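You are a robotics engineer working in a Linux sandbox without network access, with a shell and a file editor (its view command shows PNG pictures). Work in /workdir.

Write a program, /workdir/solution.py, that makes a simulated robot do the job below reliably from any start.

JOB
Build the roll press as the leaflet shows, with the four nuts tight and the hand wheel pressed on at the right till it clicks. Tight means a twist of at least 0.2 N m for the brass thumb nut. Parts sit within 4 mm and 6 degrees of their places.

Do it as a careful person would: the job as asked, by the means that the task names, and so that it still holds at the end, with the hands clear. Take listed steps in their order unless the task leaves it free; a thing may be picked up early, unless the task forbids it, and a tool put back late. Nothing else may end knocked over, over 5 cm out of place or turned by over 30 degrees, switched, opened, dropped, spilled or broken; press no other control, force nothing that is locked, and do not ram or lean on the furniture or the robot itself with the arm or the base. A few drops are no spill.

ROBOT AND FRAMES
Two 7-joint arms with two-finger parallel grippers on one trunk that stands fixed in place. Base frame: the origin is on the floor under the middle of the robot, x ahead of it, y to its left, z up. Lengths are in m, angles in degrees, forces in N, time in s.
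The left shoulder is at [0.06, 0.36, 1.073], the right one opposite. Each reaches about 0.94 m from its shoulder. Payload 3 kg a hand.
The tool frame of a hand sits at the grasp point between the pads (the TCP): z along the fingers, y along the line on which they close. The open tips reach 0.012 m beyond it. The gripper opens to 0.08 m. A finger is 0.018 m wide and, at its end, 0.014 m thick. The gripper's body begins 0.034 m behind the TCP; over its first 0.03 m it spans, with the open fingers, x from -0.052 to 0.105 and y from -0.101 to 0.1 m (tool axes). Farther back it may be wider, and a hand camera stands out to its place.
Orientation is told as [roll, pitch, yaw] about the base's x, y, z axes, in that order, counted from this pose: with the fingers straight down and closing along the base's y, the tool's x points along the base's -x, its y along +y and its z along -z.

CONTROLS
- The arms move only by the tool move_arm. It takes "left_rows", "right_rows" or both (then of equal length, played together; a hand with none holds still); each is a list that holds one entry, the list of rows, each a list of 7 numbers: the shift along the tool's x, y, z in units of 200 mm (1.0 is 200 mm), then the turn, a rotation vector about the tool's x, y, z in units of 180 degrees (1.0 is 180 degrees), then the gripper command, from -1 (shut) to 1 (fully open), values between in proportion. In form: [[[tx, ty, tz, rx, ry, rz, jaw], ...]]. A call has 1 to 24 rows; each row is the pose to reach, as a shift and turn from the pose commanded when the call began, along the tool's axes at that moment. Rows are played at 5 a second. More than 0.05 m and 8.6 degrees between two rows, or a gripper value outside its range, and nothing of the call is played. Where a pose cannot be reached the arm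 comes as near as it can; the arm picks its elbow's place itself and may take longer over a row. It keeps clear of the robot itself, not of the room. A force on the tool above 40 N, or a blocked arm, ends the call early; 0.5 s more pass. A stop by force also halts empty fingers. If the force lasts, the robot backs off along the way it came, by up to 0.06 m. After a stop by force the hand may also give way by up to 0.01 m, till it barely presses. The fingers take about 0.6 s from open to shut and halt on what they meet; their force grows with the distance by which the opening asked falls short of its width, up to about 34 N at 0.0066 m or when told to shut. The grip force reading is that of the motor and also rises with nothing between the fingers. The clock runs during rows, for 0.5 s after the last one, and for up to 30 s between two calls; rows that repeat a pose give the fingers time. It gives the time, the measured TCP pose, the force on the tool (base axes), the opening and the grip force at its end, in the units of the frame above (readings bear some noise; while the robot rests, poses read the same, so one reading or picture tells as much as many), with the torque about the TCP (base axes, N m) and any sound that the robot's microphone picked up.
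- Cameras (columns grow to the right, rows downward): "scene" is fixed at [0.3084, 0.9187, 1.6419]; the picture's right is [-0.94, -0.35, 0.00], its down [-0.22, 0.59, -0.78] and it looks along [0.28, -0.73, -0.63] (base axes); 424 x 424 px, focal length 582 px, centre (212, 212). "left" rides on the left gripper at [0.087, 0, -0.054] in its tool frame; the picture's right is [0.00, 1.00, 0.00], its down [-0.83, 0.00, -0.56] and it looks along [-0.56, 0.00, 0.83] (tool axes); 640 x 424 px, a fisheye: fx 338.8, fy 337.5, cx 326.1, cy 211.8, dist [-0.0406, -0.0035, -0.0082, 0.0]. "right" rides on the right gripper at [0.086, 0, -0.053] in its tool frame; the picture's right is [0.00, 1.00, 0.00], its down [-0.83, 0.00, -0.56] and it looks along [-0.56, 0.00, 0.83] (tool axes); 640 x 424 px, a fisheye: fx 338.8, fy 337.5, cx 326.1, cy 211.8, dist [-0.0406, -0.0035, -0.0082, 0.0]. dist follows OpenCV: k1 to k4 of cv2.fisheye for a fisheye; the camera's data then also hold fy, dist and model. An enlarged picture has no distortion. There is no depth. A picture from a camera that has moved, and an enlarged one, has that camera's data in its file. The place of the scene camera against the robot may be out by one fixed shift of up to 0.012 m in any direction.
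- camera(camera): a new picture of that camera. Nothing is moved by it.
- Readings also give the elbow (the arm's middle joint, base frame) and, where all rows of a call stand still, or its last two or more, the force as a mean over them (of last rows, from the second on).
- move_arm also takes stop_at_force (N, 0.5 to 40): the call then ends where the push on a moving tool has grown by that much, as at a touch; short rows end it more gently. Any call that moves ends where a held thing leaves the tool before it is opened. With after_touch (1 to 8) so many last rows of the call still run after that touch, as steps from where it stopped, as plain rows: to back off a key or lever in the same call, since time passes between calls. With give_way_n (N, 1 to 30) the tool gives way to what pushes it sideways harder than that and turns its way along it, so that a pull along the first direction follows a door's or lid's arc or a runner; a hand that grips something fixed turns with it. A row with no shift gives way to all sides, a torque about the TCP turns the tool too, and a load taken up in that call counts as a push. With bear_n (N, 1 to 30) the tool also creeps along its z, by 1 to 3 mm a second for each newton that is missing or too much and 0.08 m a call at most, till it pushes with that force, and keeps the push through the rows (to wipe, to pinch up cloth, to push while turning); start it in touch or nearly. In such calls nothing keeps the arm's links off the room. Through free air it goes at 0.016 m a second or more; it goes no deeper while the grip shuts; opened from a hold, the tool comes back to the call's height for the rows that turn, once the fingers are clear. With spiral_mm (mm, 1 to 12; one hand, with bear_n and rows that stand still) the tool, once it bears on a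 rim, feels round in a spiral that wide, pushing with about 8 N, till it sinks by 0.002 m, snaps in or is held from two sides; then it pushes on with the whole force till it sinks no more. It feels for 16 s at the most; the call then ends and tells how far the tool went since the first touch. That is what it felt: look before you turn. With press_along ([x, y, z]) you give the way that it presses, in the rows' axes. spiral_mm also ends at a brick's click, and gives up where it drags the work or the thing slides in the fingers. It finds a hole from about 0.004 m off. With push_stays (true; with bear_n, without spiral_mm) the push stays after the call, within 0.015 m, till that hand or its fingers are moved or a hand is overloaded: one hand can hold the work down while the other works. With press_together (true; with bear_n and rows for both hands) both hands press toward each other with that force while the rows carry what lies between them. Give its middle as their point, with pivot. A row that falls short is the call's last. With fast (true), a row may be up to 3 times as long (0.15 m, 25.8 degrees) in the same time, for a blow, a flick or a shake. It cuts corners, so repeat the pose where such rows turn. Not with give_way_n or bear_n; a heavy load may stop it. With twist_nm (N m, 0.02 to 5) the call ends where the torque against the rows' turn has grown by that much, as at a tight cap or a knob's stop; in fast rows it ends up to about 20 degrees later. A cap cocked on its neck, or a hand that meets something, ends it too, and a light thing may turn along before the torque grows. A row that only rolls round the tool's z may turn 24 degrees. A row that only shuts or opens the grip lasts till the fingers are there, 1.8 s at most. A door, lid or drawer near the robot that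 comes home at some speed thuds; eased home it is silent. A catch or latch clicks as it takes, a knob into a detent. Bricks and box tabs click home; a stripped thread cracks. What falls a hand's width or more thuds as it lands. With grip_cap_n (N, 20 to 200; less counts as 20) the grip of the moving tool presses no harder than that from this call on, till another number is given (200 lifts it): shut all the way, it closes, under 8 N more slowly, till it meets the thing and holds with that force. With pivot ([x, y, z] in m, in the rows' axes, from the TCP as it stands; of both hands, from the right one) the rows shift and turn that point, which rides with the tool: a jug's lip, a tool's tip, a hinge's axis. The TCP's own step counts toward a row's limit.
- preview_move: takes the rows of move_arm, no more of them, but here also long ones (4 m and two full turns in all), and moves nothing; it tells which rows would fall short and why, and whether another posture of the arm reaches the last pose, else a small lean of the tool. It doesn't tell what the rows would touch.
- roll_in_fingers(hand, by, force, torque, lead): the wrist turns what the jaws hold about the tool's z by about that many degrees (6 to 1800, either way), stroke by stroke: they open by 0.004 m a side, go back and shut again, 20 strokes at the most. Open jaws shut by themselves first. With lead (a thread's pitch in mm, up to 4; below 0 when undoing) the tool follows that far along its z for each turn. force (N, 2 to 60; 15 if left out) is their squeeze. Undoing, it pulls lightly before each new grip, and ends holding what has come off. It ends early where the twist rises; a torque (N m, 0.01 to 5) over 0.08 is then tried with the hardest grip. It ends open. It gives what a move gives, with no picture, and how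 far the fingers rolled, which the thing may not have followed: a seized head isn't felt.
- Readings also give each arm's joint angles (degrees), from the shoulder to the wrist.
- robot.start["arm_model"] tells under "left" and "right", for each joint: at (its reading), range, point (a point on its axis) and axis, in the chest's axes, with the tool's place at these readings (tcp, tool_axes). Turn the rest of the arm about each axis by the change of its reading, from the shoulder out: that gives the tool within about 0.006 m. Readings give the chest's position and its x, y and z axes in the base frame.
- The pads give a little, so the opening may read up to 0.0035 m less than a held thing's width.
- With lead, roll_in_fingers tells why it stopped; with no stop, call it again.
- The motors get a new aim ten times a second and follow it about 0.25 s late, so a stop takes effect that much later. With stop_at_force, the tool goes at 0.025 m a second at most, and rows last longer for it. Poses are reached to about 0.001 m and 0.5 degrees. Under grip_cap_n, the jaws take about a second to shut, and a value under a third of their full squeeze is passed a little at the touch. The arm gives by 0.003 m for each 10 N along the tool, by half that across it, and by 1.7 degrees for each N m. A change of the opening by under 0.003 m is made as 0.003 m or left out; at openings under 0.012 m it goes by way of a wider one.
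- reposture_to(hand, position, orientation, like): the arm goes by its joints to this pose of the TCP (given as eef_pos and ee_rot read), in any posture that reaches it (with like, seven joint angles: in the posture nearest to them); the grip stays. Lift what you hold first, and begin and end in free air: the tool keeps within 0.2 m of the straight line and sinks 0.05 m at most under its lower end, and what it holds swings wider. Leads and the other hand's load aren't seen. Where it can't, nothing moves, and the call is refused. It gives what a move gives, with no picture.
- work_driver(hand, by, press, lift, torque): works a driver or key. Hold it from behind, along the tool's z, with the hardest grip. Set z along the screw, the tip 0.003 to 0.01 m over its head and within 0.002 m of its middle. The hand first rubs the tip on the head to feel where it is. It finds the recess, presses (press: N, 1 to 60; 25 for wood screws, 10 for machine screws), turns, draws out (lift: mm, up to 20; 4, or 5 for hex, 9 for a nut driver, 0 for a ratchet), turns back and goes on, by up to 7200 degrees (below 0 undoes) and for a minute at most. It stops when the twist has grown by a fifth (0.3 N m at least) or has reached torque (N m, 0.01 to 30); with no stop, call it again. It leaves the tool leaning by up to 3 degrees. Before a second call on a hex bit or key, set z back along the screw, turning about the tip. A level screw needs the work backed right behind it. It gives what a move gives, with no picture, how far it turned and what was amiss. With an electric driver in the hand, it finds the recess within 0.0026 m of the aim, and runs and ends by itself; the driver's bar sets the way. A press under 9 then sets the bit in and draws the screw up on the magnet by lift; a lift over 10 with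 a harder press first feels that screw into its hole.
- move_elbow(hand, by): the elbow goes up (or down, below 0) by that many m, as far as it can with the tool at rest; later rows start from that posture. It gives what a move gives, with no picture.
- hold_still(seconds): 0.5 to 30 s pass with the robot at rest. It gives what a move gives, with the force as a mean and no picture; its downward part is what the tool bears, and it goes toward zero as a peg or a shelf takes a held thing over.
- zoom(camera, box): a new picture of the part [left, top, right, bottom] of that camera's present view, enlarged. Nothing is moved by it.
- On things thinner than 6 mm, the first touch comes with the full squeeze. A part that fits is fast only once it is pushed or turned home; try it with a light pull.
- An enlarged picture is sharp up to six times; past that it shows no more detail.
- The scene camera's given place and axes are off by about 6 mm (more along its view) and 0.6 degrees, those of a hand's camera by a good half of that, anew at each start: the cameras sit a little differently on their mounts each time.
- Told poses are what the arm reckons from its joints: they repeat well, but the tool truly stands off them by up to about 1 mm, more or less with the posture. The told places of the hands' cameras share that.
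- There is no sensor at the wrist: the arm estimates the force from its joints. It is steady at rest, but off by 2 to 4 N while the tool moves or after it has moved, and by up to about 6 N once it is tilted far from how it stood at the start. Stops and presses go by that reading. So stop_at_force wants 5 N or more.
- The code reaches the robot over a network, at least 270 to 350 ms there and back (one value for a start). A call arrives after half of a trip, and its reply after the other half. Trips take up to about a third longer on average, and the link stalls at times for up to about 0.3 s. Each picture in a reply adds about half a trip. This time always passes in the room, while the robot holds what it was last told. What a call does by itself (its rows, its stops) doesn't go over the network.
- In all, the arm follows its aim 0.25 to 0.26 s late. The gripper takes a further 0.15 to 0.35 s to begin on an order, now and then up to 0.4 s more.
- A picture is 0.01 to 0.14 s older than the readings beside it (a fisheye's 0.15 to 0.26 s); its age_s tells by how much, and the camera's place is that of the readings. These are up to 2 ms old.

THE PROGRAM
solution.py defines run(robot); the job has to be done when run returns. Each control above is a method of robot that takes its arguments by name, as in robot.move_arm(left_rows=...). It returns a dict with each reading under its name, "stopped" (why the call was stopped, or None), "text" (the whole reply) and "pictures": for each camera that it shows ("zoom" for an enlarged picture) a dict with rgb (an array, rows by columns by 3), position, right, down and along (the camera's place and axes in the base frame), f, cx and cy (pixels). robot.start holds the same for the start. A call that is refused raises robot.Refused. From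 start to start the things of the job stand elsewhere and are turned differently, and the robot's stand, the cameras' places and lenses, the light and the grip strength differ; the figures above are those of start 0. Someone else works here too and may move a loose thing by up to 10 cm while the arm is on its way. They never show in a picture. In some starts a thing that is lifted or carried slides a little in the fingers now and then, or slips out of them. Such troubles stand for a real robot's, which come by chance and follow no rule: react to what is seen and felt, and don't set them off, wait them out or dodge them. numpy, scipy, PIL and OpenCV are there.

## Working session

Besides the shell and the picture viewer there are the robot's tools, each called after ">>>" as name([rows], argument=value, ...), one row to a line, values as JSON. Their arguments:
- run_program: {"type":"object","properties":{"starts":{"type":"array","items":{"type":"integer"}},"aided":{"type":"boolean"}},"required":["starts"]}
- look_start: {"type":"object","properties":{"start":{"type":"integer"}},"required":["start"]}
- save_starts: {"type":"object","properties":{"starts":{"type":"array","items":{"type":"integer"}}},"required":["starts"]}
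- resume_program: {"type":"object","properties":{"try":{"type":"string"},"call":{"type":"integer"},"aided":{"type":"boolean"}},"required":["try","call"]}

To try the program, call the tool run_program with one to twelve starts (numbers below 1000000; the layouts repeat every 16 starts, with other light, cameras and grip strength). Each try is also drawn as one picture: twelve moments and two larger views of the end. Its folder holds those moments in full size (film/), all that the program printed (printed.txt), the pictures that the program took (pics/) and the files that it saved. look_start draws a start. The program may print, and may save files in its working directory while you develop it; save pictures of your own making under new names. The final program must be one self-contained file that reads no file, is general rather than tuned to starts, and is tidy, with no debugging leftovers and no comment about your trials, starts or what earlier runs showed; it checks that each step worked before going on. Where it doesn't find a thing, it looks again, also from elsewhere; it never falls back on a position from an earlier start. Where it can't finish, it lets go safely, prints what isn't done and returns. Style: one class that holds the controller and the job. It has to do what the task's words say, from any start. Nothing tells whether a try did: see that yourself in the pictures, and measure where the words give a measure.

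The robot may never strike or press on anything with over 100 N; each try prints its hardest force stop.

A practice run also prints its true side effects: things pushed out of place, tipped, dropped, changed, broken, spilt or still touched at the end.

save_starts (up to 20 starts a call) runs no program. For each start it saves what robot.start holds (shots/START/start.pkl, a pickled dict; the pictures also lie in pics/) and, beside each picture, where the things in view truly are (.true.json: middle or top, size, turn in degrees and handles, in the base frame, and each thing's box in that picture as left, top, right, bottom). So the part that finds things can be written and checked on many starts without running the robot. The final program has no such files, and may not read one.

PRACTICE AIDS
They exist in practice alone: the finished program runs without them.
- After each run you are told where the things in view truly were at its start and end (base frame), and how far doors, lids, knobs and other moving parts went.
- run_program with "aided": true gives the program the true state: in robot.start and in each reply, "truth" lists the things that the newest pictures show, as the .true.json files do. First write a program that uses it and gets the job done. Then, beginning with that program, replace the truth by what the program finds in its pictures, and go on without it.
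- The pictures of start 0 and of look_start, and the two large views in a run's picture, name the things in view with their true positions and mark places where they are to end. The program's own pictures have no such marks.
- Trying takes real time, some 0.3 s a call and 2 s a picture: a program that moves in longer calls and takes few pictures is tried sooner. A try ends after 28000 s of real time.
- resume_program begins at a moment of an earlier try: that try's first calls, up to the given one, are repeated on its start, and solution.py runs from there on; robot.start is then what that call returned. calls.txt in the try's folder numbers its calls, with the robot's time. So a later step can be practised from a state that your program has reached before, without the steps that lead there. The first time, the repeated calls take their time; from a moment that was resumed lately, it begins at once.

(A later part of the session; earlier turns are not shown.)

```bash
cd /workdir; ls dev; wc -l dev/*.py; python3 dev/build.py; python3 dev/lint.py | grep -v "unused local"; cat dev/build.py
```

```text
an1.py
an2.py
an3.py
an4.py
arm.py
build.py
chk1.py
data.py
dl.sh
e1.py
ed.py
ev.py
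ev1.py
ev2.py
ev3.py
ev4.py
ev5.py
ev6.py
ev7.py
ev8.py
geo.py
hook.py
kit.py
lay.py
lg.py
lg.sh
lib0.py
lint.py
main.py
mk1.py
mont.py
off.py
pc.py
r_drop.py
r_full.py
r_quick.py
r_survey.py
see.py
sm.py
t1.py
views.pkl
x_nut.py
    20 dev/an1.py
    18 dev/an2.py
    36 dev/an3.py
    11 dev/an4.py
   251 dev/arm.py
     3 dev/build.py
    18 dev/chk1.py
    22 dev/data.py
    40 dev/e1.py
     5 dev/ed.py
    38 dev/ev.py
    34 dev/ev1.py
    28 dev/ev2.py
    28 dev/ev3.py
    29 dev/ev4.py
    20 dev/ev5.py
    18 dev/ev6.py
    21 dev/ev7.py
    47 dev/ev8.py
   312 dev/geo.py
   150 dev/hook.py
   142 dev/kit.py
    13 dev/lay.py
    12 dev/lg.py
    54 dev/lib0.py
    23 dev/lint.py
   812 dev/main.py
    12 dev/mk1.py
    10 dev/mont.py
    61 dev/off.py
    13 dev/pc.py
     9 dev/r_drop.py
     9 dev/r_full.py
     9 dev/r_quick.py
    19 dev/r_survey.py
   346 dev/see.py
    26 dev/sm.py
   204 dev/t1.py
    24 dev/x_nut.py
  2947 total
unused globals ['PressBuilder']
Record unused methods []
Station unused methods []
Setback unused methods []
PressBuilder unused methods ['build']
 unknown self. set()
long lines []
import sys
parts=['geo','kit','see','arm','main']+sys.argv[1:]
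open('/workdir/solution.py','w').write(''.join(open(f'/workdir/dev/{p}.py').read() for p in parts))
```

```bash
cd /workdir; sed -n 1,420p dev/main.py
```

```text
# ---------------------------------------------------------------- the job

ATTEMPTS = 6
PITCH_MM = 1.25
TWIST_NM = 0.3
NUT_OPENING = 40 * MM
NUT_DOWN = 120 * MM
FAIR_COST = 75
DETOUR_COST = 30


class Setback(Exception):
    """Something went wrong that another attempt may put right."""


class PressBuilder:
    """Finds the kit, and builds the press from it step by step."""

    def __init__(self, robot):
        self.robot = robot
        self.read = dict(robot.start)
        self.aim = {hand: self.tool(hand) for hand in SIDES}
        self.jaw = {hand: 0.08 for hand in SIDES}
        self.lens = {hand: self.view_of(robot.start["pictures"][hand], np.eye(4)) for hand in SIDES}
        self.mount = {hand: inv(self.tool(hand)) @ self.lens[hand].told for hand in SIDES}
        self.fix = {hand: np.eye(4) for hand in SIDES}
        self.held = {hand: None for hand in SIDES}
        self.parked = set()
        self.table = 0.75
        self.base = {}
        self.ground = np.full(CELLS.shape[:2], HIDDEN, np.uint8)
        self.bench = np.abs(CELLS[..., 0] - 0.75) < 0.2
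        self.cradle = None
        self.wall = np.zeros((0, 3))
        self.loose, self.built, self.shunned = [], [], []
        self.lost = None
        self.doubted = set()

    # ------------------------------------------------------------ moving

    def tool(self, hand):
        axes = Rotation.from_euler("xyz", self.read[hand + "_ee_rot"], degrees=True).as_matrix()
        return pose(self.read[hand + "_eef_pos"], axes) @ DOWN

    def width(self, hand):
        return self.read[hand + "_grip_width"]

    def order(self, hand, control, /, **arguments):
        """Calls a control that moves a hand, and gives its reply."""
        try:
            reply = getattr(self.robot, control)(**arguments)
        except self.robot.Refused as refusal:
            raise Setback(f"{control} was refused: {refusal}") from refusal
        self.read.update(reply)
        self.aim[hand] = self.tool(hand)
        self.parked.discard(hand)
        if "passed its limit" in str(reply["stopped"]):
            self.doubted = set(self.base)
        return reply

    def play(self, hand, path, **options):
        """Plays tool poses as rows. Gives the reason if they ended early."""
        for first in range(0, len(path), 24):
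            piece = path[first:first + 24]
            shifts = [inv(self.aim[hand]) @ tool for tool in piece]
            rows = [[*(shift[:3, 3] / 0.2).tolist(), *(turn_of(shift) / 180).tolist(), self.jaw[hand] / 0.04 - 1]
                    for shift in shifts]
            reply = self.order(hand, "move_arm", **{hand + "_rows": [rows]}, **options)
            miss = inv(piece[-1]) @ self.tool(hand)
            trouble = reply["stopped"] or next((name for name in reply if "out of reach" in name), None)
            if trouble or np.linalg.norm(miss[:3, 3]) > 0.012:
                return trouble or "the arm fell short"
            if np.linalg.norm(miss[:3, 3]) < 3 * MM:
                self.aim[hand] = piece[-1] @ pose(0.3 * miss[:3, 3]) @ turn(0.3 * turn_of(miss))
        return None

    def move(self, hand, tool, step=0.04, settle=0, **options):
        """Goes straight to a tool pose. Gives the reason if it did not get there."""
        path = between(tool_numbers(hand, self.aim[hand]), tool_numbers(hand, tool), step)
        return self.play(hand, [pose_of(numbers) for numbers in path] + [tool] * settle, **options)

    def shift(self, hand, by, **options):
        return self.move(hand, within_reach(hand, pose(by) @ self.aim[hand], MM), **options)

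    def set_jaws(self, hand, opening, rows=2):
        self.jaw[hand] = float(np.clip(opening, 0, 0.08))
        self.play(hand, [self.aim[hand]] * rows)

    def travel(self, hand, goal, settle=3):
        """Goes to a tool pose, with the hand and its load passing over everything on the way."""
        start, end = tool_numbers(hand, self.aim[hand]), tool_numbers(hand, goal)
        track = np.vstack([start, between(start, end, 0.04)])
        opening, points, load = max(self.jaw[hand], self.width(hand)), self.obstacles(hand), self.held[hand]
        for numbers in track:
            bodies = limbs(hand, pose_of(numbers), opening)
            if load:
                bodies.append((KINDS[load.name].shape.solids, pose_of(numbers) @ load.pose))
            rise = max(height_over(bodies, points, 13 * MM), self.table + 15 * MM - lowest(bodies))
            numbers[2] = min(numbers[2] + rise, self.table + 0.4)
        heights = ndimage.maximum_filter1d(track[:, 2], 3)
        track[:, 2] = np.minimum(np.maximum.accumulate(heights), np.maximum.accumulate(heights[::-1])[::-1])
        track = [start, *(tool_numbers(hand, within_reach(hand, pose_of(numbers), 3 * MM)) for numbers in track), end]
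        path = [pose_of(numbers) for a, b in zip(track, track[1:]) for numbers in between(a, b, 0.046)]
        trouble = self.play(hand, path + [goal] * settle)
        if trouble:
            self.shunned.append((hand, goal))
            raise Setback(trouble)

    def untwist(self, hand):
        """Brings the arm back to its plain posture, elbow up, high over the table."""
        at = self.aim[hand][:3, 3]
        bearing = heading(at - SHOULDERS[hand])
        self.order(hand, "reposture_to", hand=hand, position=at.tolist(), orientation=[0.0, 0.0, float(bearing)],
                   like=[-float(bearing), 25.0, 0.0, 95.0, 0.0, 60.0, 0.0])

    def twisted(self, hand):
        angles = self.read[hand + "_joint angles"]
        return abs(angles[2]) > 35 or abs(angles[0]) > 75

    def park(self, hand):
        if hand not in self.parked:
            side = SIDES[hand]
            self.travel(hand, tool_pose([0.6, 0.7 * side, self.table + 0.28], 20 * side), settle=0)
            if self.twisted(hand):
                self.untwist(hand)
            self.parked.add(hand)

    def take_turn(self, hand):
        """Clears the other arm out of the way."""
        self.park("left" if hand == "right" else "right")

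    # ------------------------------------------------------------ seeing

    @staticmethod
    def view_of(picture, fix):
        u, _, v = np.linalg.svd(np.stack([picture["right"], picture["down"], picture["along"]], 1))
        told = pose(picture["position"], u @ v)
        lab = cv2.cvtColor(picture["rgb"].astype(np.float32) / 255, cv2.COLOR_RGB2Lab)
        return Record(rgb=picture["rgb"], lab=lab, edges=edge_maps(lab), told=told, eye=told @ fix,
                      focal=np.array([picture["f"], picture.get("fy", picture["f"])]), dist=picture.get("dist"),
                      centre=np.array([picture["cx"], picture["cy"]]) - 0.5)

    def picture(self, hand, of=None):
        """A picture from a hand's camera, enlarged if it is to be of some points."""
        if of is None:
            picture = self.robot.camera(camera=hand)["pictures"][hand]
        else:
            pixels = to_pixels(self.lens[hand], carry(inv(self.tool(hand) @ self.mount[hand] @ self.fix[hand]), of))
            box_ = [*np.clip(pixels.min(0) - 16, 0, [560, 344]), *np.clip(pixels.max(0) + 16, 80, [640, 424])]
            picture = self.robot.zoom(camera=hand, box=[int(side) for side in box_])["pictures"]["zoom"]
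        view = self.view_of(picture, self.fix[hand])
        view.hand, view.tool, view.opening = hand, view.told @ inv(self.mount[hand]), self.width(hand)
        return view

    def press(self, hand):
        """The base and the parts on it, as shapes with their poses."""
        if hand not in self.base:
            return []
        return [(BASE, self.base[hand])] + [(KINDS[name].shape, self.base[hand] @ goal) for name, goal in self.built]

    def covers(self, view):
        return [(gripper_cover(view.opening), view.tool), *self.press(view.hand)]

    def obstacles(self, hand, but=None):
        """Points on everything that stands on the table."""
        if hand not in self.base:
            return np.zeros((0, 3))
        things = [(name, self.base[hand] @ goal) for name, goal in self.built]
        things += [(part.name, part.pose) for part in self.loose if part is not but]
        things += [("cradle", self.cradle)] * (self.cradle is not None)
        return np.vstack([carry(self.base[hand], BASE_POINTS), self.wall,
                          *(carry(frame, KINDS[name].points) for name, frame in things)])

    def labels_of(self, view, covers):
        """What a picture shows of the table, with the cradle marked."""
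        labels = label_table(view, self.table, covers, self.bench)
        cradle = find_cradle(view, labels, self.table, self.covers(view), self.bench)
        if cradle is not None:
            self.cradle = cradle
        if self.cradle is not None:
            plate = swell(hides(KINDS["cradle"].shape, self.cradle, view.eye[:3, 3], self.table), 3)
            labels[plate & (labels == GOLD)] = YELLOW
        return labels

    def note_parts(self, view, around=None):
        """Brings the list of loose parts up to date from a picture, everywhere or only around a point."""
        labels = self.labels_of(view, self.covers(view))
        self.ground = np.where(labels == HIDDEN, self.ground, labels)
        bounds = self.bench & (labels != HIDDEN)
        if around is not None:
            bounds &= np.linalg.norm(CELLS - around[:2], axis=-1) < 0.13
        slots = [] if self.cradle is None else [lying("short roll", 0, self.cradle @ pose(slot), 1) for slot in SLOTS]
        slots = [slot for slot in slots if not any(overlap(slot, part) for part in self.loose if "roll" in part.name)]
        cells = {part: hides(KINDS[part.name].shape, part.pose, view.eye[:3, 3], self.table)
                 for part in self.loose + slots}
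        hints = [part for part in cells if bounds[cells[part]].sum() > 0.5 * cells[part].sum()]
        found = find_parts(view, labels, self.table, self.covers(view), bounds, hints)
        for old in list(self.loose):
            old.fresh = False
            rivals = [part for part in found if overlap(part, old)]
            closer = around is not None or np.linalg.norm((view.eye - old.pose)[:3, 3]) < 1.15 * old.range
            bare = np.isin(labels[cells[old]], (PLAIN, YELLOW)).sum() > 0.85 * cells[old].sum()
            if rivals and not closer and old.proof > max(part.proof for part in rivals) - 0.15:
                found = [part for part in found if part not in rivals]
            elif rivals or (bare and closer):
                self.loose.remove(old)
        for part in found:
            part.fresh, part.cells = True, None
        self.loose += found

    def look_over(self, hand, spot, yaw=None, height=0.21):
        """Looks at the table around a spot, from well above it."""
        yaw = heading(spot - SHOULDERS[hand]) if yaw is None else yaw
        at = np.array([*spot[:2], self.table + height]) - 0.04 * turn(yaw * Z)[:3, 0]
        self.take_turn(hand)
        self.jaw[hand] = 0.08
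        self.travel(hand, within_reach(hand, tool_pose(at, yaw), 0.02))
        self.note_parts(self.picture(hand))

    def survey_views(self):
        for hand, side in SIDES.items():
            self.take_turn(hand)
            for y in (0.47, 0.12):
                self.travel(hand, within_reach(hand, tool_pose([0.74, side * y + 0.03, self.table + 0.33], -90 * side,
                                                               (20 * side, 0)), 0.02))
                yield self.picture(hand)

    def survey(self):
        """Finds the base, sets both cameras right on it, and maps the table."""
        views = list(self.survey_views())
        blue = np.zeros(CELLS.shape[:2], bool)
        for view in views:
            blue |= label_table(view, self.table + BASE_HEIGHT, self.covers(view), self.bench) == BLUE
        blobs = patches(blue & (np.abs(CELLS[..., 0] - 0.75) < 0.2), 10000)
        if not blobs:
            raise Setback("the base is not to be seen")
        middle, _, _ = cv2.minAreaRect(CELLS[max(blobs, key=np.sum)].astype(np.float32))
        guess = pose([*middle, self.table + BASE_HEIGHT])
        for hand in reversed(SIDES):
            guess = self.base[hand] = self.calibrate(hand, guess)
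        self.table = np.mean([base[2, 3] for base in self.base.values()]) - BASE_HEIGHT
        for view in views:
            view.eye = view.told @ self.fix[view.hand]
        self.map_table(views)
        for roll in self.parts("short roll"):
            if not self.parts("long roll"):
                spot = roll.pose[:3, 3]
                self.look_over(self.nearer_hand(spot), spot, wrap(heading(roll.pose[:3, 0]), 180))

    def map_table(self, views):
        labelled = [label_table(view, self.table, self.covers(view), self.bench) for view in views]
        self.bench, self.wall = map_bench(labelled, self.table, self.base["left"][:3, 3])
        for view in views:
            self.labels_of(view, self.covers(view))
        for view in views:
            self.note_parts(view)

    def calibrate(self, hand, guess):
        """Fits the base to views from several sides and, the first time, how the camera sits on the hand."""
        terms, play = [], 0.01 if self.built else 1
        self.take_turn(hand)
        for tool in viewpoints(hand, guess):
            self.travel(hand, tool)
            view = self.picture(hand, carry(guess, BASE_POINTS))
            covers = [(gripper_cover(view.opening), inv(self.mount[hand])), *in_camera(view, self.press(hand)[1:])]
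            terms.append((view, BASE, lambda n, eye=view.eye: inv(eye @ nudge(n[:6])) @ slide(guess, n[6:]), covers))
        spread = [*play * np.array([4, 4, 6, 0.5, 0.5, 0.5]), 30, 30, 30 * play, 10]
        numbers, hits = fit_edges(terms, spread, [20, 16, 12, 10, 8, 6, 4, 3, 2, 1.5, 1, 1])
        if min(found.mean() for found in hits) < 0.4:
            raise Setback("the base does not look as it should")
        self.fix[hand] = self.fix[hand] @ nudge(numbers[:6])
        return slide(guess, numbers[6:])

    def parts(self, name):
        return [part for part in self.loose if part.name == name]

    def confirm(self, part, view):
        """Fits a part's edges where it should be in a picture. Tells whether they bear it out."""
        term = (view, KINDS[part.name].shape, lambda numbers: inv(view.eye) @ slide(part.pose, numbers),
                in_camera(view, self.covers(view)))
        numbers, (hits,) = fit_edges([term], [3, 3, 0.01, 4], [3, 2, 1.5, 1, 1])
        part.fresh = len(hits) > 30 and hits.mean() > 0.6
        if part.fresh:
            part.pose = slide(part.pose, numbers)
        return part.fresh

    def look_about(self, name, spot):
        """Looks from several sides for a part that lies anyhow near a spot. Tells whether it shows."""
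        hand, sights = self.nearer_hand(spot), []
        others = [(KINDS[part.name].shape, part.pose) for part in self.loose]
        self.take_turn(hand)
        self.jaw[hand] = 0.08
        for tool in viewpoints(hand, pose([*spot[:2], self.table + BASE_HEIGHT])):
            self.travel(hand, tool)
            view = self.picture(hand)
            covers = self.covers(view) + others
            labels = self.labels_of(view, [(BASE_TRIM if thing is BASE else thing, frame) for thing, frame in covers])
            labels[~self.bench | hides(Record(hulls=[self.wall]), np.eye(4), view.eye[:3, 3], self.table)] = HIDDEN
            sights.append((view, labels, in_camera(view, covers)))
        part = find_astray(name, sights, spot, self.base[hand])
        self.loose += [part] * bool(part)
        return bool(part)

    def search(self, name):
        """Looks over the whole table from low down, and then at the press and the cradle, until such a part shows."""
        middle = self.base["left"][:3, 3]
        for x, y, yaw in itertools.product((0.66, 0.88), (0.17, -0.17, 0.4, -0.4, 0.6, -0.6), (None, 80)):
            spot = np.array([x, middle[1] + y, 0])
            hand = self.nearer_hand(spot)
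            if self.bench[tuple(cell_of(spot))]:
                self.look_over(hand, spot, yaw and -SIDES[hand] * yaw)
            if self.parts(name):
                return
        if not any(frame is not None and self.look_about(name, frame[:3, 3]) for frame in (pose(middle), self.cradle)):
            raise Setback(f"no {name} is to be seen")

    @staticmethod
    def nearer_hand(spot):
        return "left" if spot[1] > 0 else "right"

    # ------------------------------------------------------------ planning

    def shun(self, hand, tools):
        """A cost for tool poses like those that have gone wrong before."""
        cost = np.zeros(tools.shape[:-2])
        for tried, tool in self.shunned:
            if tried == hand:
                cost += 60 * ((np.linalg.norm(tools[..., :3, 3] - tool[:3, 3], axis=-1) < 0.16)
                              & ((tools[..., :3, :3] * tool[:3, :3]).sum((-1, -2)) > 2.8))
        return cost

    def table_station(self, hand, name, frame, but, hold=None):
        """The ways of holding a part that lies, or is to lie, on the table."""
        kind, points = one_grip(name, hold), self.obstacles(hand, but)
        points = points[np.linalg.norm(points[:, :2] - frame[:2, 3], axis=1) < 0.45]
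        own, posts = carry(frame, kind.points), carry(self.base[hand], POST_POINTS)

        def extra(hold, tools):
            bodies, hovers = limbs(hand, tools, hold.opening), tools.copy()
            hovers[:, :3, 3] += APPROACH * way_off(tools, Z)
            able = (lowest(bodies) > self.table + 2 * MM) & (spare_reach(hand, hovers) > 2 * MM) & slides_off(tools, Z)
            able[able] = least_gaps([(solids, frames[able]) for solids, frames in bodies], posts) > 3 * MM
            away = np.linalg.norm((hovers - self.aim[hand])[:, :3], axis=(1, 2))
            return np.where(able, self.shun(hand, tools) + 8 * np.minimum(away, 0.4) + away, np.inf)

        def check(hold, tool):
            if clearances([(PALM, tool)], own, Z, np.zeros(1))[0] < 3 * MM:
                return np.inf, None
            way = way_off(tool, Z)
            room = clearances(limbs(hand, tool, hold.opening), points, way, np.linspace(0, APPROACH, 6)).min()
            return crowding(room) if room > GRAZE else np.inf, way

        return Station(hand, kind, frame, extra, check)

    def cornered_station(self, hand, part):
        """The best way to take a part that no plain grip reaches well: off its middle, or with the open hand
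        askew, so that the fingers turn the part into line as they close."""
        kind, points = KINDS[part.name], self.obstacles(hand)
        points = points[np.linalg.norm(points[:, :2] - part.pose[:2, 3], axis=1) < 0.35]
        tools = part.pose @ kind.tools
        leaning = 1e5 * (1 + tools[..., 2, 2]) + [[hold.cost] for hold in kind.grips]
        number, way = np.unravel_index(leaning.argmin(), leaning.shape)
        plain, top, round_ = kind.grips[number], tools[number, way], kind.rests[part.rest][1] == 1

        def attempt(numbers, flip):
            along, lift, roll, pitch, yaw, play = numbers
            in_line = top @ turn(flip * Z) @ nudge([along, 0, -lift, 0, pitch, 0])
            hold = grip(inv(part.pose) @ in_line, plain.width / MM, 0, play)
            tool = slide(in_line, [0, 0, 0, yaw]) @ turn(roll * X)
            bodies = limbs(hand, tool, hold.opening)
            spare = min(spare_reach(hand, tool), spare_reach(hand, pose(APPROACH * Z) @ tool))
            lack = max(3 * MM - spare, 0) + max(self.table + 2 * MM - lowest(bodies), 0)
            cost = (awkwardness(hand, tool) + self.shun(hand, tool) + 50 * lack / MM
                    + np.abs(numbers) @ [1, 3, 1.2, 0, 0.6 * (not round_), 0.2])
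            if lack > 20 * MM:
                return Record(cost=cost + 1000, room=-1)
            room = clearances(bodies, points, Z, np.linspace(0, APPROACH, 4)).min()
            return Record(cost=cost + 2 * crowding(room), room=room if lack < MM else -1, tool=tool, hold=hold,
                          detail=Z)

        end = np.clip(carry(inv(top) @ part.pose, kind.points)[:, 0].max() / MM - 5, 0, 33) * (not round_) + 2
        swing = 90 if round_ else 35
        bounds = [(-end, end), (0, 8), (-24, 24), (-45, 45), (-swing, swing), (4, 20)]
        pick = Record(cost=np.inf, room=-1)
        for count, flip in enumerate([0, 180] * 2):
            if count < 2 or pick.room < 3 * MM:
                found = optimize.differential_evolution(lambda numbers: attempt(numbers, flip).cost, bounds, popsize=9,
                                                        maxiter=45, seed=count, polish=False)
                pick = min(pick, attempt(found.x, flip), key=lambda entry: entry.cost)
        if pick.room < GRAZE:
            return None
        return Record(hand=hand, kind=one_grip(part.name, pick.hold), least=np.array([pick.cost]),
                      best=lambda _: pick)

    def way_in(self, hand, name, goal):
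        """The direction in which a part goes on, how far it goes once it has met the press, and the least
        part of that over which the hand has to lead it."""
        if name == "wheel":
            return self.base[hand][:3, 1], 16.5 * MM, 16.5 * MM
        length = POST_TIP - carry(goal, KINDS[name].points)[:, 2].min()
        return -Z, length, length if "roll" in name else min(length, 20 * MM)

    def lead(self, hand, name, goal, hold, tool, points):
        """How far short of a part's place the hand has to let go, and the cost of doing it so."""
        way, length, least = self.way_in(hand, name, goal)
        start = pose(-(length + STAND_OFF) * way) @ tool
        lengths = STAND_OFF + np.linspace(0, length, int(length / (3 * MM)) + 2)
        room = clearances(limbs(hand, start, hold.opening), points, way, lengths)
        spare = np.minimum.accumulate(spare_reach(hand, start + np.multiply.outer(lengths, pose(way) - np.eye(4))))
        room = np.minimum.accumulate(np.where(spare > MM, room, -1))
        last = max(np.searchsorted(lengths, STAND_OFF + least - 1e-6), np.sum(room > 3 * MM) - 1)
        short = lengths[-1] - lengths[last]
        bodies = limbs(hand, pose(-short * way) @ tool, hold.opening)
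        tightest = min(room[last], *clearances(bodies, points, way_off(tool, -way), np.linspace(0, SLIDE_OFF, 3)))
        if tightest < GRAZE or lowest(bodies) < self.table + 10 * MM:
            return np.inf, short
        return crowding(tightest + MM) + 0.2 * short / MM + 2 * max(10 - spare[last] / MM, 0), short
```

```bash
cd /workdir; sed -n 420,812p dev/main.py
```

```text
    def press_station(self, hand, name, goal, hold=None):
        """The ways of holding a part to put it on the press."""
        way, length, least = self.way_in(hand, name, goal)
        points, frame = self.obstacles(hand), self.base[hand] @ goal
        early = pose(-(length - least) * way)

        def extra(_, tools):
            able = np.isfinite(strain(hand, pose(-(least + STAND_OFF) * way) @ tools)) & slides_off(tools, way)
            return np.where(able, self.shun(hand, tools), np.inf)

        return Station(hand, one_grip(name, hold), early @ frame, extra,
                       lambda hold, tool: self.lead(hand, name, goal, hold, inv(early) @ tool, points))

    def free_spots(self, part):
        """Bare spots on the table that both arms reach well, and a map of the room around each cell."""
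        bare = (self.ground == PLAIN) & ~swell(~self.bench, 15)
        points = self.obstacles("left", part)
        cells = cell_of(points[points[:, 2] < self.table + 0.05])
        bare[tuple(np.clip(cells, 0, np.array(bare.shape) - 1).T)] = False
        room, spots = ndimage.distance_transform_edt(bare) * CELL, []
        worth = np.minimum(room, 0.06) - 0.12 * np.linalg.norm(CELLS - [0.63, 0.3 * self.base["left"][1, 3]], axis=-1)
        for _ in range(6):
            spots.append(CELLS[np.unravel_index(worth.argmax(), worth.shape)])
            worth[np.linalg.norm(CELLS - spots[-1], axis=-1) < 0.06] = -1
        return [np.array([*spot, self.table]) for spot in spots], room

    def free_poses(self, part):
        """Poses at which a part could be set down, each with how far it is tipped from upright."""
        kind, (spots, room) = KINDS[part.name], self.free_spots(part)
        for spot, (rest, period) in itertools.product(spots, kind.rests):
            tipped = tipping(kind, rest)
            for yaw in range(0, period, 30) if part.rest or not tipped else ():
                frame = pose(spot) @ turn(yaw * Z) @ rest
                if room[tuple(cell_of(carry(frame, kind.points)).T)].min() > 12 * MM:
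                    yield frame, tipped

    def plan(self, name, goals):
        """The next move toward filling one of the goals: onto the press, or else to a better place on the table."""
        parts = [part for part in self.parts(name) if part.astray] or self.parts(name)
        targets = [(goal, self.press_station(hand, name, goal)) for goal in goals for hand in SIDES]
        sources = {part: [self.table_station(hand, name, part.pose, part) for hand in SIDES] for part in parts}
        options = [(grip_bounds(source, target).min(), part, source, goal, target) for part in parts
                   for source in sources[part] for goal, target in targets if source.hand == target.hand]
        best = None
        for _, part, source, goal, target in sorted(options, key=lambda option: option[0]):
            move = cheapest_move(source, target, best.cost if best else np.inf)
            if move:
                best, move.part, move.goal = move, part, goal
        for part in [best.part] if best else parts:
            if not best or best.cost > FAIR_COST:
                best = self.plan_detour(part, sources[part], targets, best.cost if best else np.inf) or best
            if not best or best.cost > 2 * FAIR_COST:
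                hands = [hand for hand in SIDES if np.linalg.norm(part.pose[:3, 3] - SHOULDERS[hand]) < 0.99]
                cornered = filter(None, (self.cornered_station(hand, part) for hand in hands))
                best = self.plan_detour(part, list(cornered), targets, best.cost if best else np.inf) or best
            if best:
                break
        return best

    def plan_detour(self, part, sources, targets, ceiling):
        """The best move that sets a part down again where, or as, it is easier to take on."""
        kind, options, best = KINDS[part.name], [], None
        for frame, tipped in self.free_poses(part):
            stations = {hand: self.table_station(hand, part.name, frame, part) for hand in SIDES}
            onward = [(stations[target.hand], target) for _, target in targets]
            better = tipped < tipping(kind, part.pose) - 1 or np.linalg.norm((frame - part.pose)[:2, 3]) > 0.15
            stranded = 400 + 2 * tipped if better else np.inf
            bound = DETOUR_COST + min(stranded, *(grip_bounds(*pair).min() for pair in onward))
            for source in sources:
                station = stations[source.hand] if source.kind is kind else self.table_station(
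                    source.hand, part.name, frame, part, source.kind.grips[0])
                options.append((bound + grip_bounds(source, station).min(), source, station, onward, stranded))
        for bound, source, station, onward, stranded in sorted(options, key=lambda option: option[0])[:25]:
            move = cheapest_move(source, station, ceiling) if bound < ceiling else None
            if move:
                later = [cheapest_move(*pair, ceiling - move.cost) for pair in onward]
                move.cost += DETOUR_COST + min([stranded] + [second.cost for second in later if second])
                if move.cost < ceiling:
                    best, ceiling, move.part, move.goal = move, move.cost, part, None
        return best

    # ------------------------------------------------------------ handling

    def approach(self, name, goals):
        """Brings a hand over a part that it has just seen there, and gives the move planned for it."""
        for _ in range(10):
            if not self.parts(name):
                self.search(name)
            move = self.plan(name, goals)
            if not move:
                self.loose = [part for part in self.loose if part.name != name]
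                raise Setback(f"no way to take the {name}")
            hand, planned = move.hand, move.part.pose
            self.take_turn(hand)
            self.jaw[hand] = move.grip.opening
            self.travel(hand, pose(APPROACH * move.pick.detail) @ move.pick.tool)
            view = self.picture(hand)
            if not move.part.astray:
                self.note_parts(view, planned[:3, 3])
            if move.part in self.loose and not self.confirm(move.part, view) and not move.part.astray:
                self.loose.remove(move.part)
                self.shunned.append((hand, move.pick.tool))
            seen = [move.part] if move.part.astray else [part for part in self.parts(name) if part.fresh]
            for part in seen:
                if alike(KINDS[name], planned, part.pose, 4 * MM, 5):
                    now = nearest(part.pose @ KINDS[name].same, planned)
                    move.part, move.pick.tool = part, within_reach(hand, now @ inv(planned) @ move.pick.tool, MM)
                    return move
            if not seen:
                self.look_over(hand, planned[:3, 3])
        raise Setback(f"the {name} is never where it was seen")

    def pick_up(self, move):
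        hand, part, tool, way = move.hand, move.part, move.pick.tool, move.pick.detail
        trouble = self.move(hand, pose(0.6 * APPROACH * way) @ tool) or self.move(hand, tool, stop_at_force=8)
        if np.linalg.norm((self.tool(hand) - tool)[:3, 3]) < 4 * MM:
            self.set_jaws(hand, 0)
            trouble = abs(self.width(hand) - move.grip.width + MM) > 3 * MM and "the grip is not on the part"
        self.loose.remove(part)
        if trouble:
            self.lost = Record(name=part.name, spot=part.pose[:3, 3])
            self.set_jaws(hand, move.grip.opening)
            self.shift(hand, APPROACH * way)
            self.shunned.append((hand, tool))
            raise Setback(trouble)
        self.held[hand] = Record(name=part.name, grip=move.grip, pose=inv(move.grip.tool))
        trouble = self.shift(hand, 0.025 * Z, step=0.013)
        if trouble:
            raise Setback(trouble)

    def has_slipped(self, hand):
        return abs(self.width(hand) - self.held[hand].grip.width) > 5 * MM

    def check_grip(self, hand):
        if self.has_slipped(hand):
            raise Setback(f"the {self.held[hand].name} has slipped out")

    def check_hold(self, hand):
        """Finds how the part sits in the fingers. Gives that grip, or None if the picture does not tell."""
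        load, view = self.held[hand], self.picture(hand)
        self.check_grip(hand)
        camera, covers = inv(view.eye) @ view.tool, in_camera(view, self.covers(view))

        def fit(along, out, swung, give):
            rough = nudge([along, 0, out, 0, swung, 0]) @ load.pose
            term = view, KINDS[load.name].shape, lambda numbers: camera @ nudge(numbers) @ rough, covers
            numbers, (hits,) = fit_edges([term], [4, 0.5, 4, 0.5, give, 0.5], [4, 3, 2, 1.5, 1, 1])
            return hits.mean(), nudge(numbers) @ rough

        share, found = fit(0, 0, 0, 0.2)
        starts = [(along, 0, 0, 0.2) for along in (-5, 5)] + [(along, 3, 0, 8) for along in (-8, 8, -16, 16)]
        starts += [(0, out, 0, 8) for out in (0, 6, 12)] + [(0, 3, swung, 8) for swung in (-12, 12, -26, 26)]
        if share < 0.85:
            other = max((fit(*start) for start in starts), key=lambda entry: entry[0])
            share, found = other if other[0] > share + 0.06 else (share, found)
        if share < 0.45:
            return None
        load.pose = found
        return Record(**{**vars(load.grip), "tool": inv(found)})

    def let_go(self, hand, way, length):
        """Opens the fingers and draws them away."""
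        load, self.held[hand] = self.held[hand], None
        self.set_jaws(hand, load.grip.opening, rows=3)
        trouble = (self.shift(hand, SLIDE_OFF * way_off(self.aim[hand], way))
                   or self.shift(hand, (length - SLIDE_OFF) * way, settle=3))
        if trouble:
            raise Setback(trouble)

    def set_down(self, hand, place):
        """Lowers the held part until it meets the table, and lets go of it."""
        load = self.held[hand]
        self.travel(hand, within_reach(hand, pose(0.03 * Z) @ place.tool, 2 * MM))
        self.check_hold(hand)
        tool = nearest(place.frame @ KINDS[load.name].same @ inv(load.pose), self.aim[hand])
        self.move(hand, within_reach(hand, pose(-MM * Z) @ tool, MM), settle=2, stop_at_force=10)
        self.loose.append(lying(load.name, *resting(KINDS[load.name], place.frame)))
        self.let_go(hand, Z, APPROACH)
        self.note_parts(self.picture(hand), place.frame[:3, 3])

    def feel_in(self, hand, goal):
        """Leads the held part onto the press, trying a little to each side where it butts. Gives how far it went."""
        name = self.held[hand].name
        way, length, least = self.way_in(hand, name, goal)
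        left = length
        for x, y in ((0, 0), (0, 0), (0, 1.6), (0, -1.6), (1.4, 0.8), (-1.4, -0.8), (1.4, -0.8), (-1.4, 0.8)):
            hold = self.check_hold(hand)
            place = hold and self.press_station(hand, name, goal, hold).close_to(self.aim[hand])
            if not place or not np.isfinite(place.cost):
                raise Setback(f"the {name} has slid too far in the fingers")
            seated, short = pose((length - least) * way) @ place.tool, place.detail
            if name == "wheel":
                trouble = self.move(hand, pose(-(length + 3 * MM) * way) @ seated, step=0.02, settle=2)
                if not trouble and self.press_home(hand, way):
                    return length
            else:
                seated = pose([x * MM, y * MM, 0]) @ seated
                end = pose((1.5 * MM * (short == 0) - short) * way) @ seated
                trouble = (self.move(hand, pose(-(left + 6 * MM) * way) @ seated, step=0.02)
                           or self.move(hand, end, stop_at_force=9))
                self.check_grip(hand)
                left = (seated - self.tool(hand))[:3, 3] @ way
                if not trouble or left < short + 3 * MM:
                    return length - short
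                if left < length - 12 * MM and "roll" not in name:
                    self.move(hand, end, stop_at_force=22)
                    return length - (seated - self.tool(hand))[:3, 3] @ way
            back = left + 8 * MM - (seated - self.tool(hand))[:3, 3] @ way
            self.shift(hand, -back * way, settle=3)
        self.doubted = set(self.base)
        raise Setback(f"the {name} does not go on")

    def put_on(self, move):
        hand, goal, name = move.hand, move.goal, move.part.name
        way, _, least = self.way_in(hand, name, goal)
        self.travel(hand, pose(-(least + STAND_OFF) * way) @ move.place.tool)
        depth = self.feel_in(hand, goal)
        self.lost = Record(name=name, spot=(self.base[hand] @ goal)[:3, 3])
        self.let_go(hand, -way, max(depth, 0.02) + 0.03)
        if self.shortfall(hand, name, goal) > 3.5 * MM:
            raise Setback(f"the {name} is not at its place")
        self.lost = None

    def press_home(self, hand, way):
        """Feels the wheel onto the stub and pushes it home. Tells whether it clicked."""
        rows = [[0.0] * 6 + [-1.0]] * 5
        reply = self.order(hand, "move_arm", **{hand + "_rows": [rows]}, bear_n=26, spiral_mm=4,
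                           press_along=(self.aim[hand][:3, :3].T @ way).tolist())
        return "snap" in str(reply.get("heard"))

    def seen_at(self, view, name, goal):
        """How well a picture bears a part out on its way onto the press, and how far short of its place it is."""
        way, length, _ = self.way_in(view.hand, name, goal)
        covers, best = in_camera(view, self.covers(view)), (0.0, 0.0)
        for short in np.arange(-MM, length + 5 * MM, 5 * MM):
            frame = pose(-short * way) @ self.base[view.hand] @ goal
            term = view, KINDS[name].shape, lambda numbers: inv(view.eye) @ slide(frame, numbers), covers
            numbers, (hits,) = fit_edges([term], [1.5, 1.5 + 1.5 * abs(way[1]), 1.5 + 1.5 * abs(way[2]), 1],
                                         [3, 2, 1.5, 1, 1])
            best = max(best, (hits.sum() / max(len(hits), 40), short - numbers[:3] @ way * MM))
            if best[0] > 0.85:
                break
        return best

    def shortfall(self, hand, name, goal):
        """How far short of its place on the press a part sits; inf if it is not to be seen from any side."""
        points = carry(self.base[hand] @ goal, KINDS[name].points)
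        best = self.seen_at(self.picture(hand, points), name, goal)
        for tool in viewpoints(hand, self.base[hand])[1:4]:
            if best[0] < 0.8:
                self.travel(hand, tool)
                view = self.picture(hand, np.vstack([points, carry(self.base[hand], POST_POINTS)]))
                best = max(best, self.seen_at(view, name, goal))
        return best[1] if best[0] > 0.6 else np.inf

    def spin_nut(self, hand, goal, degrees, rounds):
        """Turns a nut on its post, round by round, until it resists with the full twist. Tells whether it does."""
        at = (self.base[hand] @ goal)[:3, 3]
        bearing = heading(at - SHOULDERS[hand])
        at[2] = self.base[hand][2, 3] + POST_TIP
        tools = [tool_pose(at, bearing - 45 * SIDES[hand], -lean * turn(bearing * Z)[:2, 1]) for lean in range(12)]
        tool = next((tool for tool in tools if spare_reach(hand, tool) > 6 * MM), tools[-1])
        self.take_turn(hand)
        self.jaw[hand] = NUT_OPENING
        self.travel(hand, within_reach(hand, pose(0.035 * Z) @ tool, 3 * MM), settle=0)
        tight = False
        for _ in range(rounds):
            if tight or self.move(hand, tool, settle=1, stop_at_force=10):
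                break
            reply = self.order(hand, "roll_in_fingers", hand=hand, by=degrees, force=35,
                               **({"lead": PITCH_MM, "torque": TWIST_NM} if degrees > 0 else {"lead": -PITCH_MM}))
            tight = "torque asked for" in str(reply["stopped"])
            self.set_jaws(hand, NUT_OPENING)
        self.shift(hand, 0.05 * Z, settle=3)
        return tight

    def tighten(self, goal):
        """Screws down the nut that was put on at a goal."""
        hand = self.nearer_hand((self.base["left"] @ goal)[:3, 3])
        tight, down = self.spin_nut(hand, goal, 900, 5), pose([*goal[:2, 3], NUT_DOWN])
        self.built = [(name, frame) for name, frame in self.built if not alike(KINDS["nut"], frame, goal, 0.01, 5)]
        try:
            seated = tight and self.shortfall(hand, "nut", down) < 2.5 * MM
        finally:
            self.built.append(("nut", goal))
        if tight and not seated:
            self.spin_nut(hand, goal, -400, 1)
        if not seated:
            raise Setback("the nut does not come tight on its spring")
        self.built[-1] = "nut", down

    def free_hands(self):
        for hand, load in self.held.items():
            if load and self.has_slipped(hand):
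                self.held[hand], self.lost = None, Record(name=load.name, spot=self.tool(hand)[:3, 3])
                self.set_jaws(hand, 0.08, rows=4)
            elif load:
                self.put_aside(hand)

    def recover(self):
        """Frees both hands after a setback, and finds again what it may have moved."""
        self.free_hands()
        while self.doubted:
            hand = self.doubted.pop()
            self.base[hand] = self.calibrate(hand, self.base[hand])
        if self.lost:
            self.retrieve(self.lost.name, self.lost.spot)
            self.lost = None

    def retrieve(self, name, spot):
        """Looks for a part that has got away near a spot: first flat on the table, then lying anyhow."""
        known = self.parts(name)
        self.look_over(self.nearer_hand(spot), spot)
        new = [part for part in self.parts(name) if not any(overlap(part, old) for old in known)]
        if not any(part.share > 0.72 for part in new):
            self.loose = [part for part in self.loose if part not in new]
            if not self.look_about(name, spot) and not self.look_about(name, self.base["left"][:3, 3]):
                self.loose += new

    def put_aside(self, hand):
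        """Sets the held part down on the table: the right way up if the arm can, else as it is held."""
        load = self.held[hand]
        hold = Record(**{**vars(load.grip), "tool": inv(load.pose)})
        places = [(self.table_station(hand, load.name, frame, None, hold).best(0), tipped)
                  for frame, tipped in self.free_poses(Record(name=load.name, rest=1))]
        place, _ = min(places, key=lambda entry: entry[0].cost + entry[1], default=(Record(cost=np.inf), 0))
        if np.isfinite(place.cost):
            self.set_down(hand, place)
        else:
            spot = self.free_spots(None)[0][0]
            self.travel(hand, within_reach(hand, pose(spot + 0.1 * Z, self.aim[hand][:3, :3]), 0.02))
            self.shift(hand, -0.1 * Z, stop_at_force=8)
            self.lost = Record(name=load.name, spot=spot)
            self.let_go(hand, Z, APPROACH)

    def persist(self, action, *arguments):
        """Carries an action out, with several attempts."""
        for left in reversed(range(ATTEMPTS)):
            try:
                self.recover()
                return action(*arguments)
            except Setback as setback:
                self.tell(f"setback: {setback}")
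                if not left:
                    raise

    def tell(self, text):
        print(text)

    def fit_one(self, name, goals):
        """Puts a part on at one of the goals, and gives that goal."""
        for part, goal in itertools.product(self.parts(name), goals):
            if alike(KINDS[name], self.base["left"] @ goal, part.pose, 3.5 * MM, 12):
                self.loose.remove(part)
                return goal
        for _ in range(5):
            move = self.approach(name, goals)
            self.pick_up(move)
            if move.goal is not None:
                self.put_on(move)
                return move.goal
            self.set_down(move.hand, move.place)
        raise Setback(f"no way to bring the {name} to the press")

    def do_step(self, step):
        name, goals = step[0][0], [goal for _, goal in step]
        while goals:
            done = self.persist(self.fit_one, name, goals)
            goals = [goal for goal in goals if goal is not done]
            self.built.append((name, done))
            if name == "nut":
                self.persist(self.tighten, done)
        for goal in [goal for name, goal in step if name == "nut"]:
            self.persist(self.tighten, goal)

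    def retire(self):
        """Sets down whatever is still held, and takes the hands clear."""
        for hand in [*SIDES] * 3:
            with contextlib.suppress(Setback):
                self.free_hands()
                self.park(hand)

    def build(self):
        left = steps()
        try:
            self.persist(self.survey)
            while left:
                self.do_step(left[0])
                left.pop(0)
        except Setback as setback:
            print(f"Not done: {', '.join(step[0][0] for step in left)} ({setback}).")
        self.retire()
```

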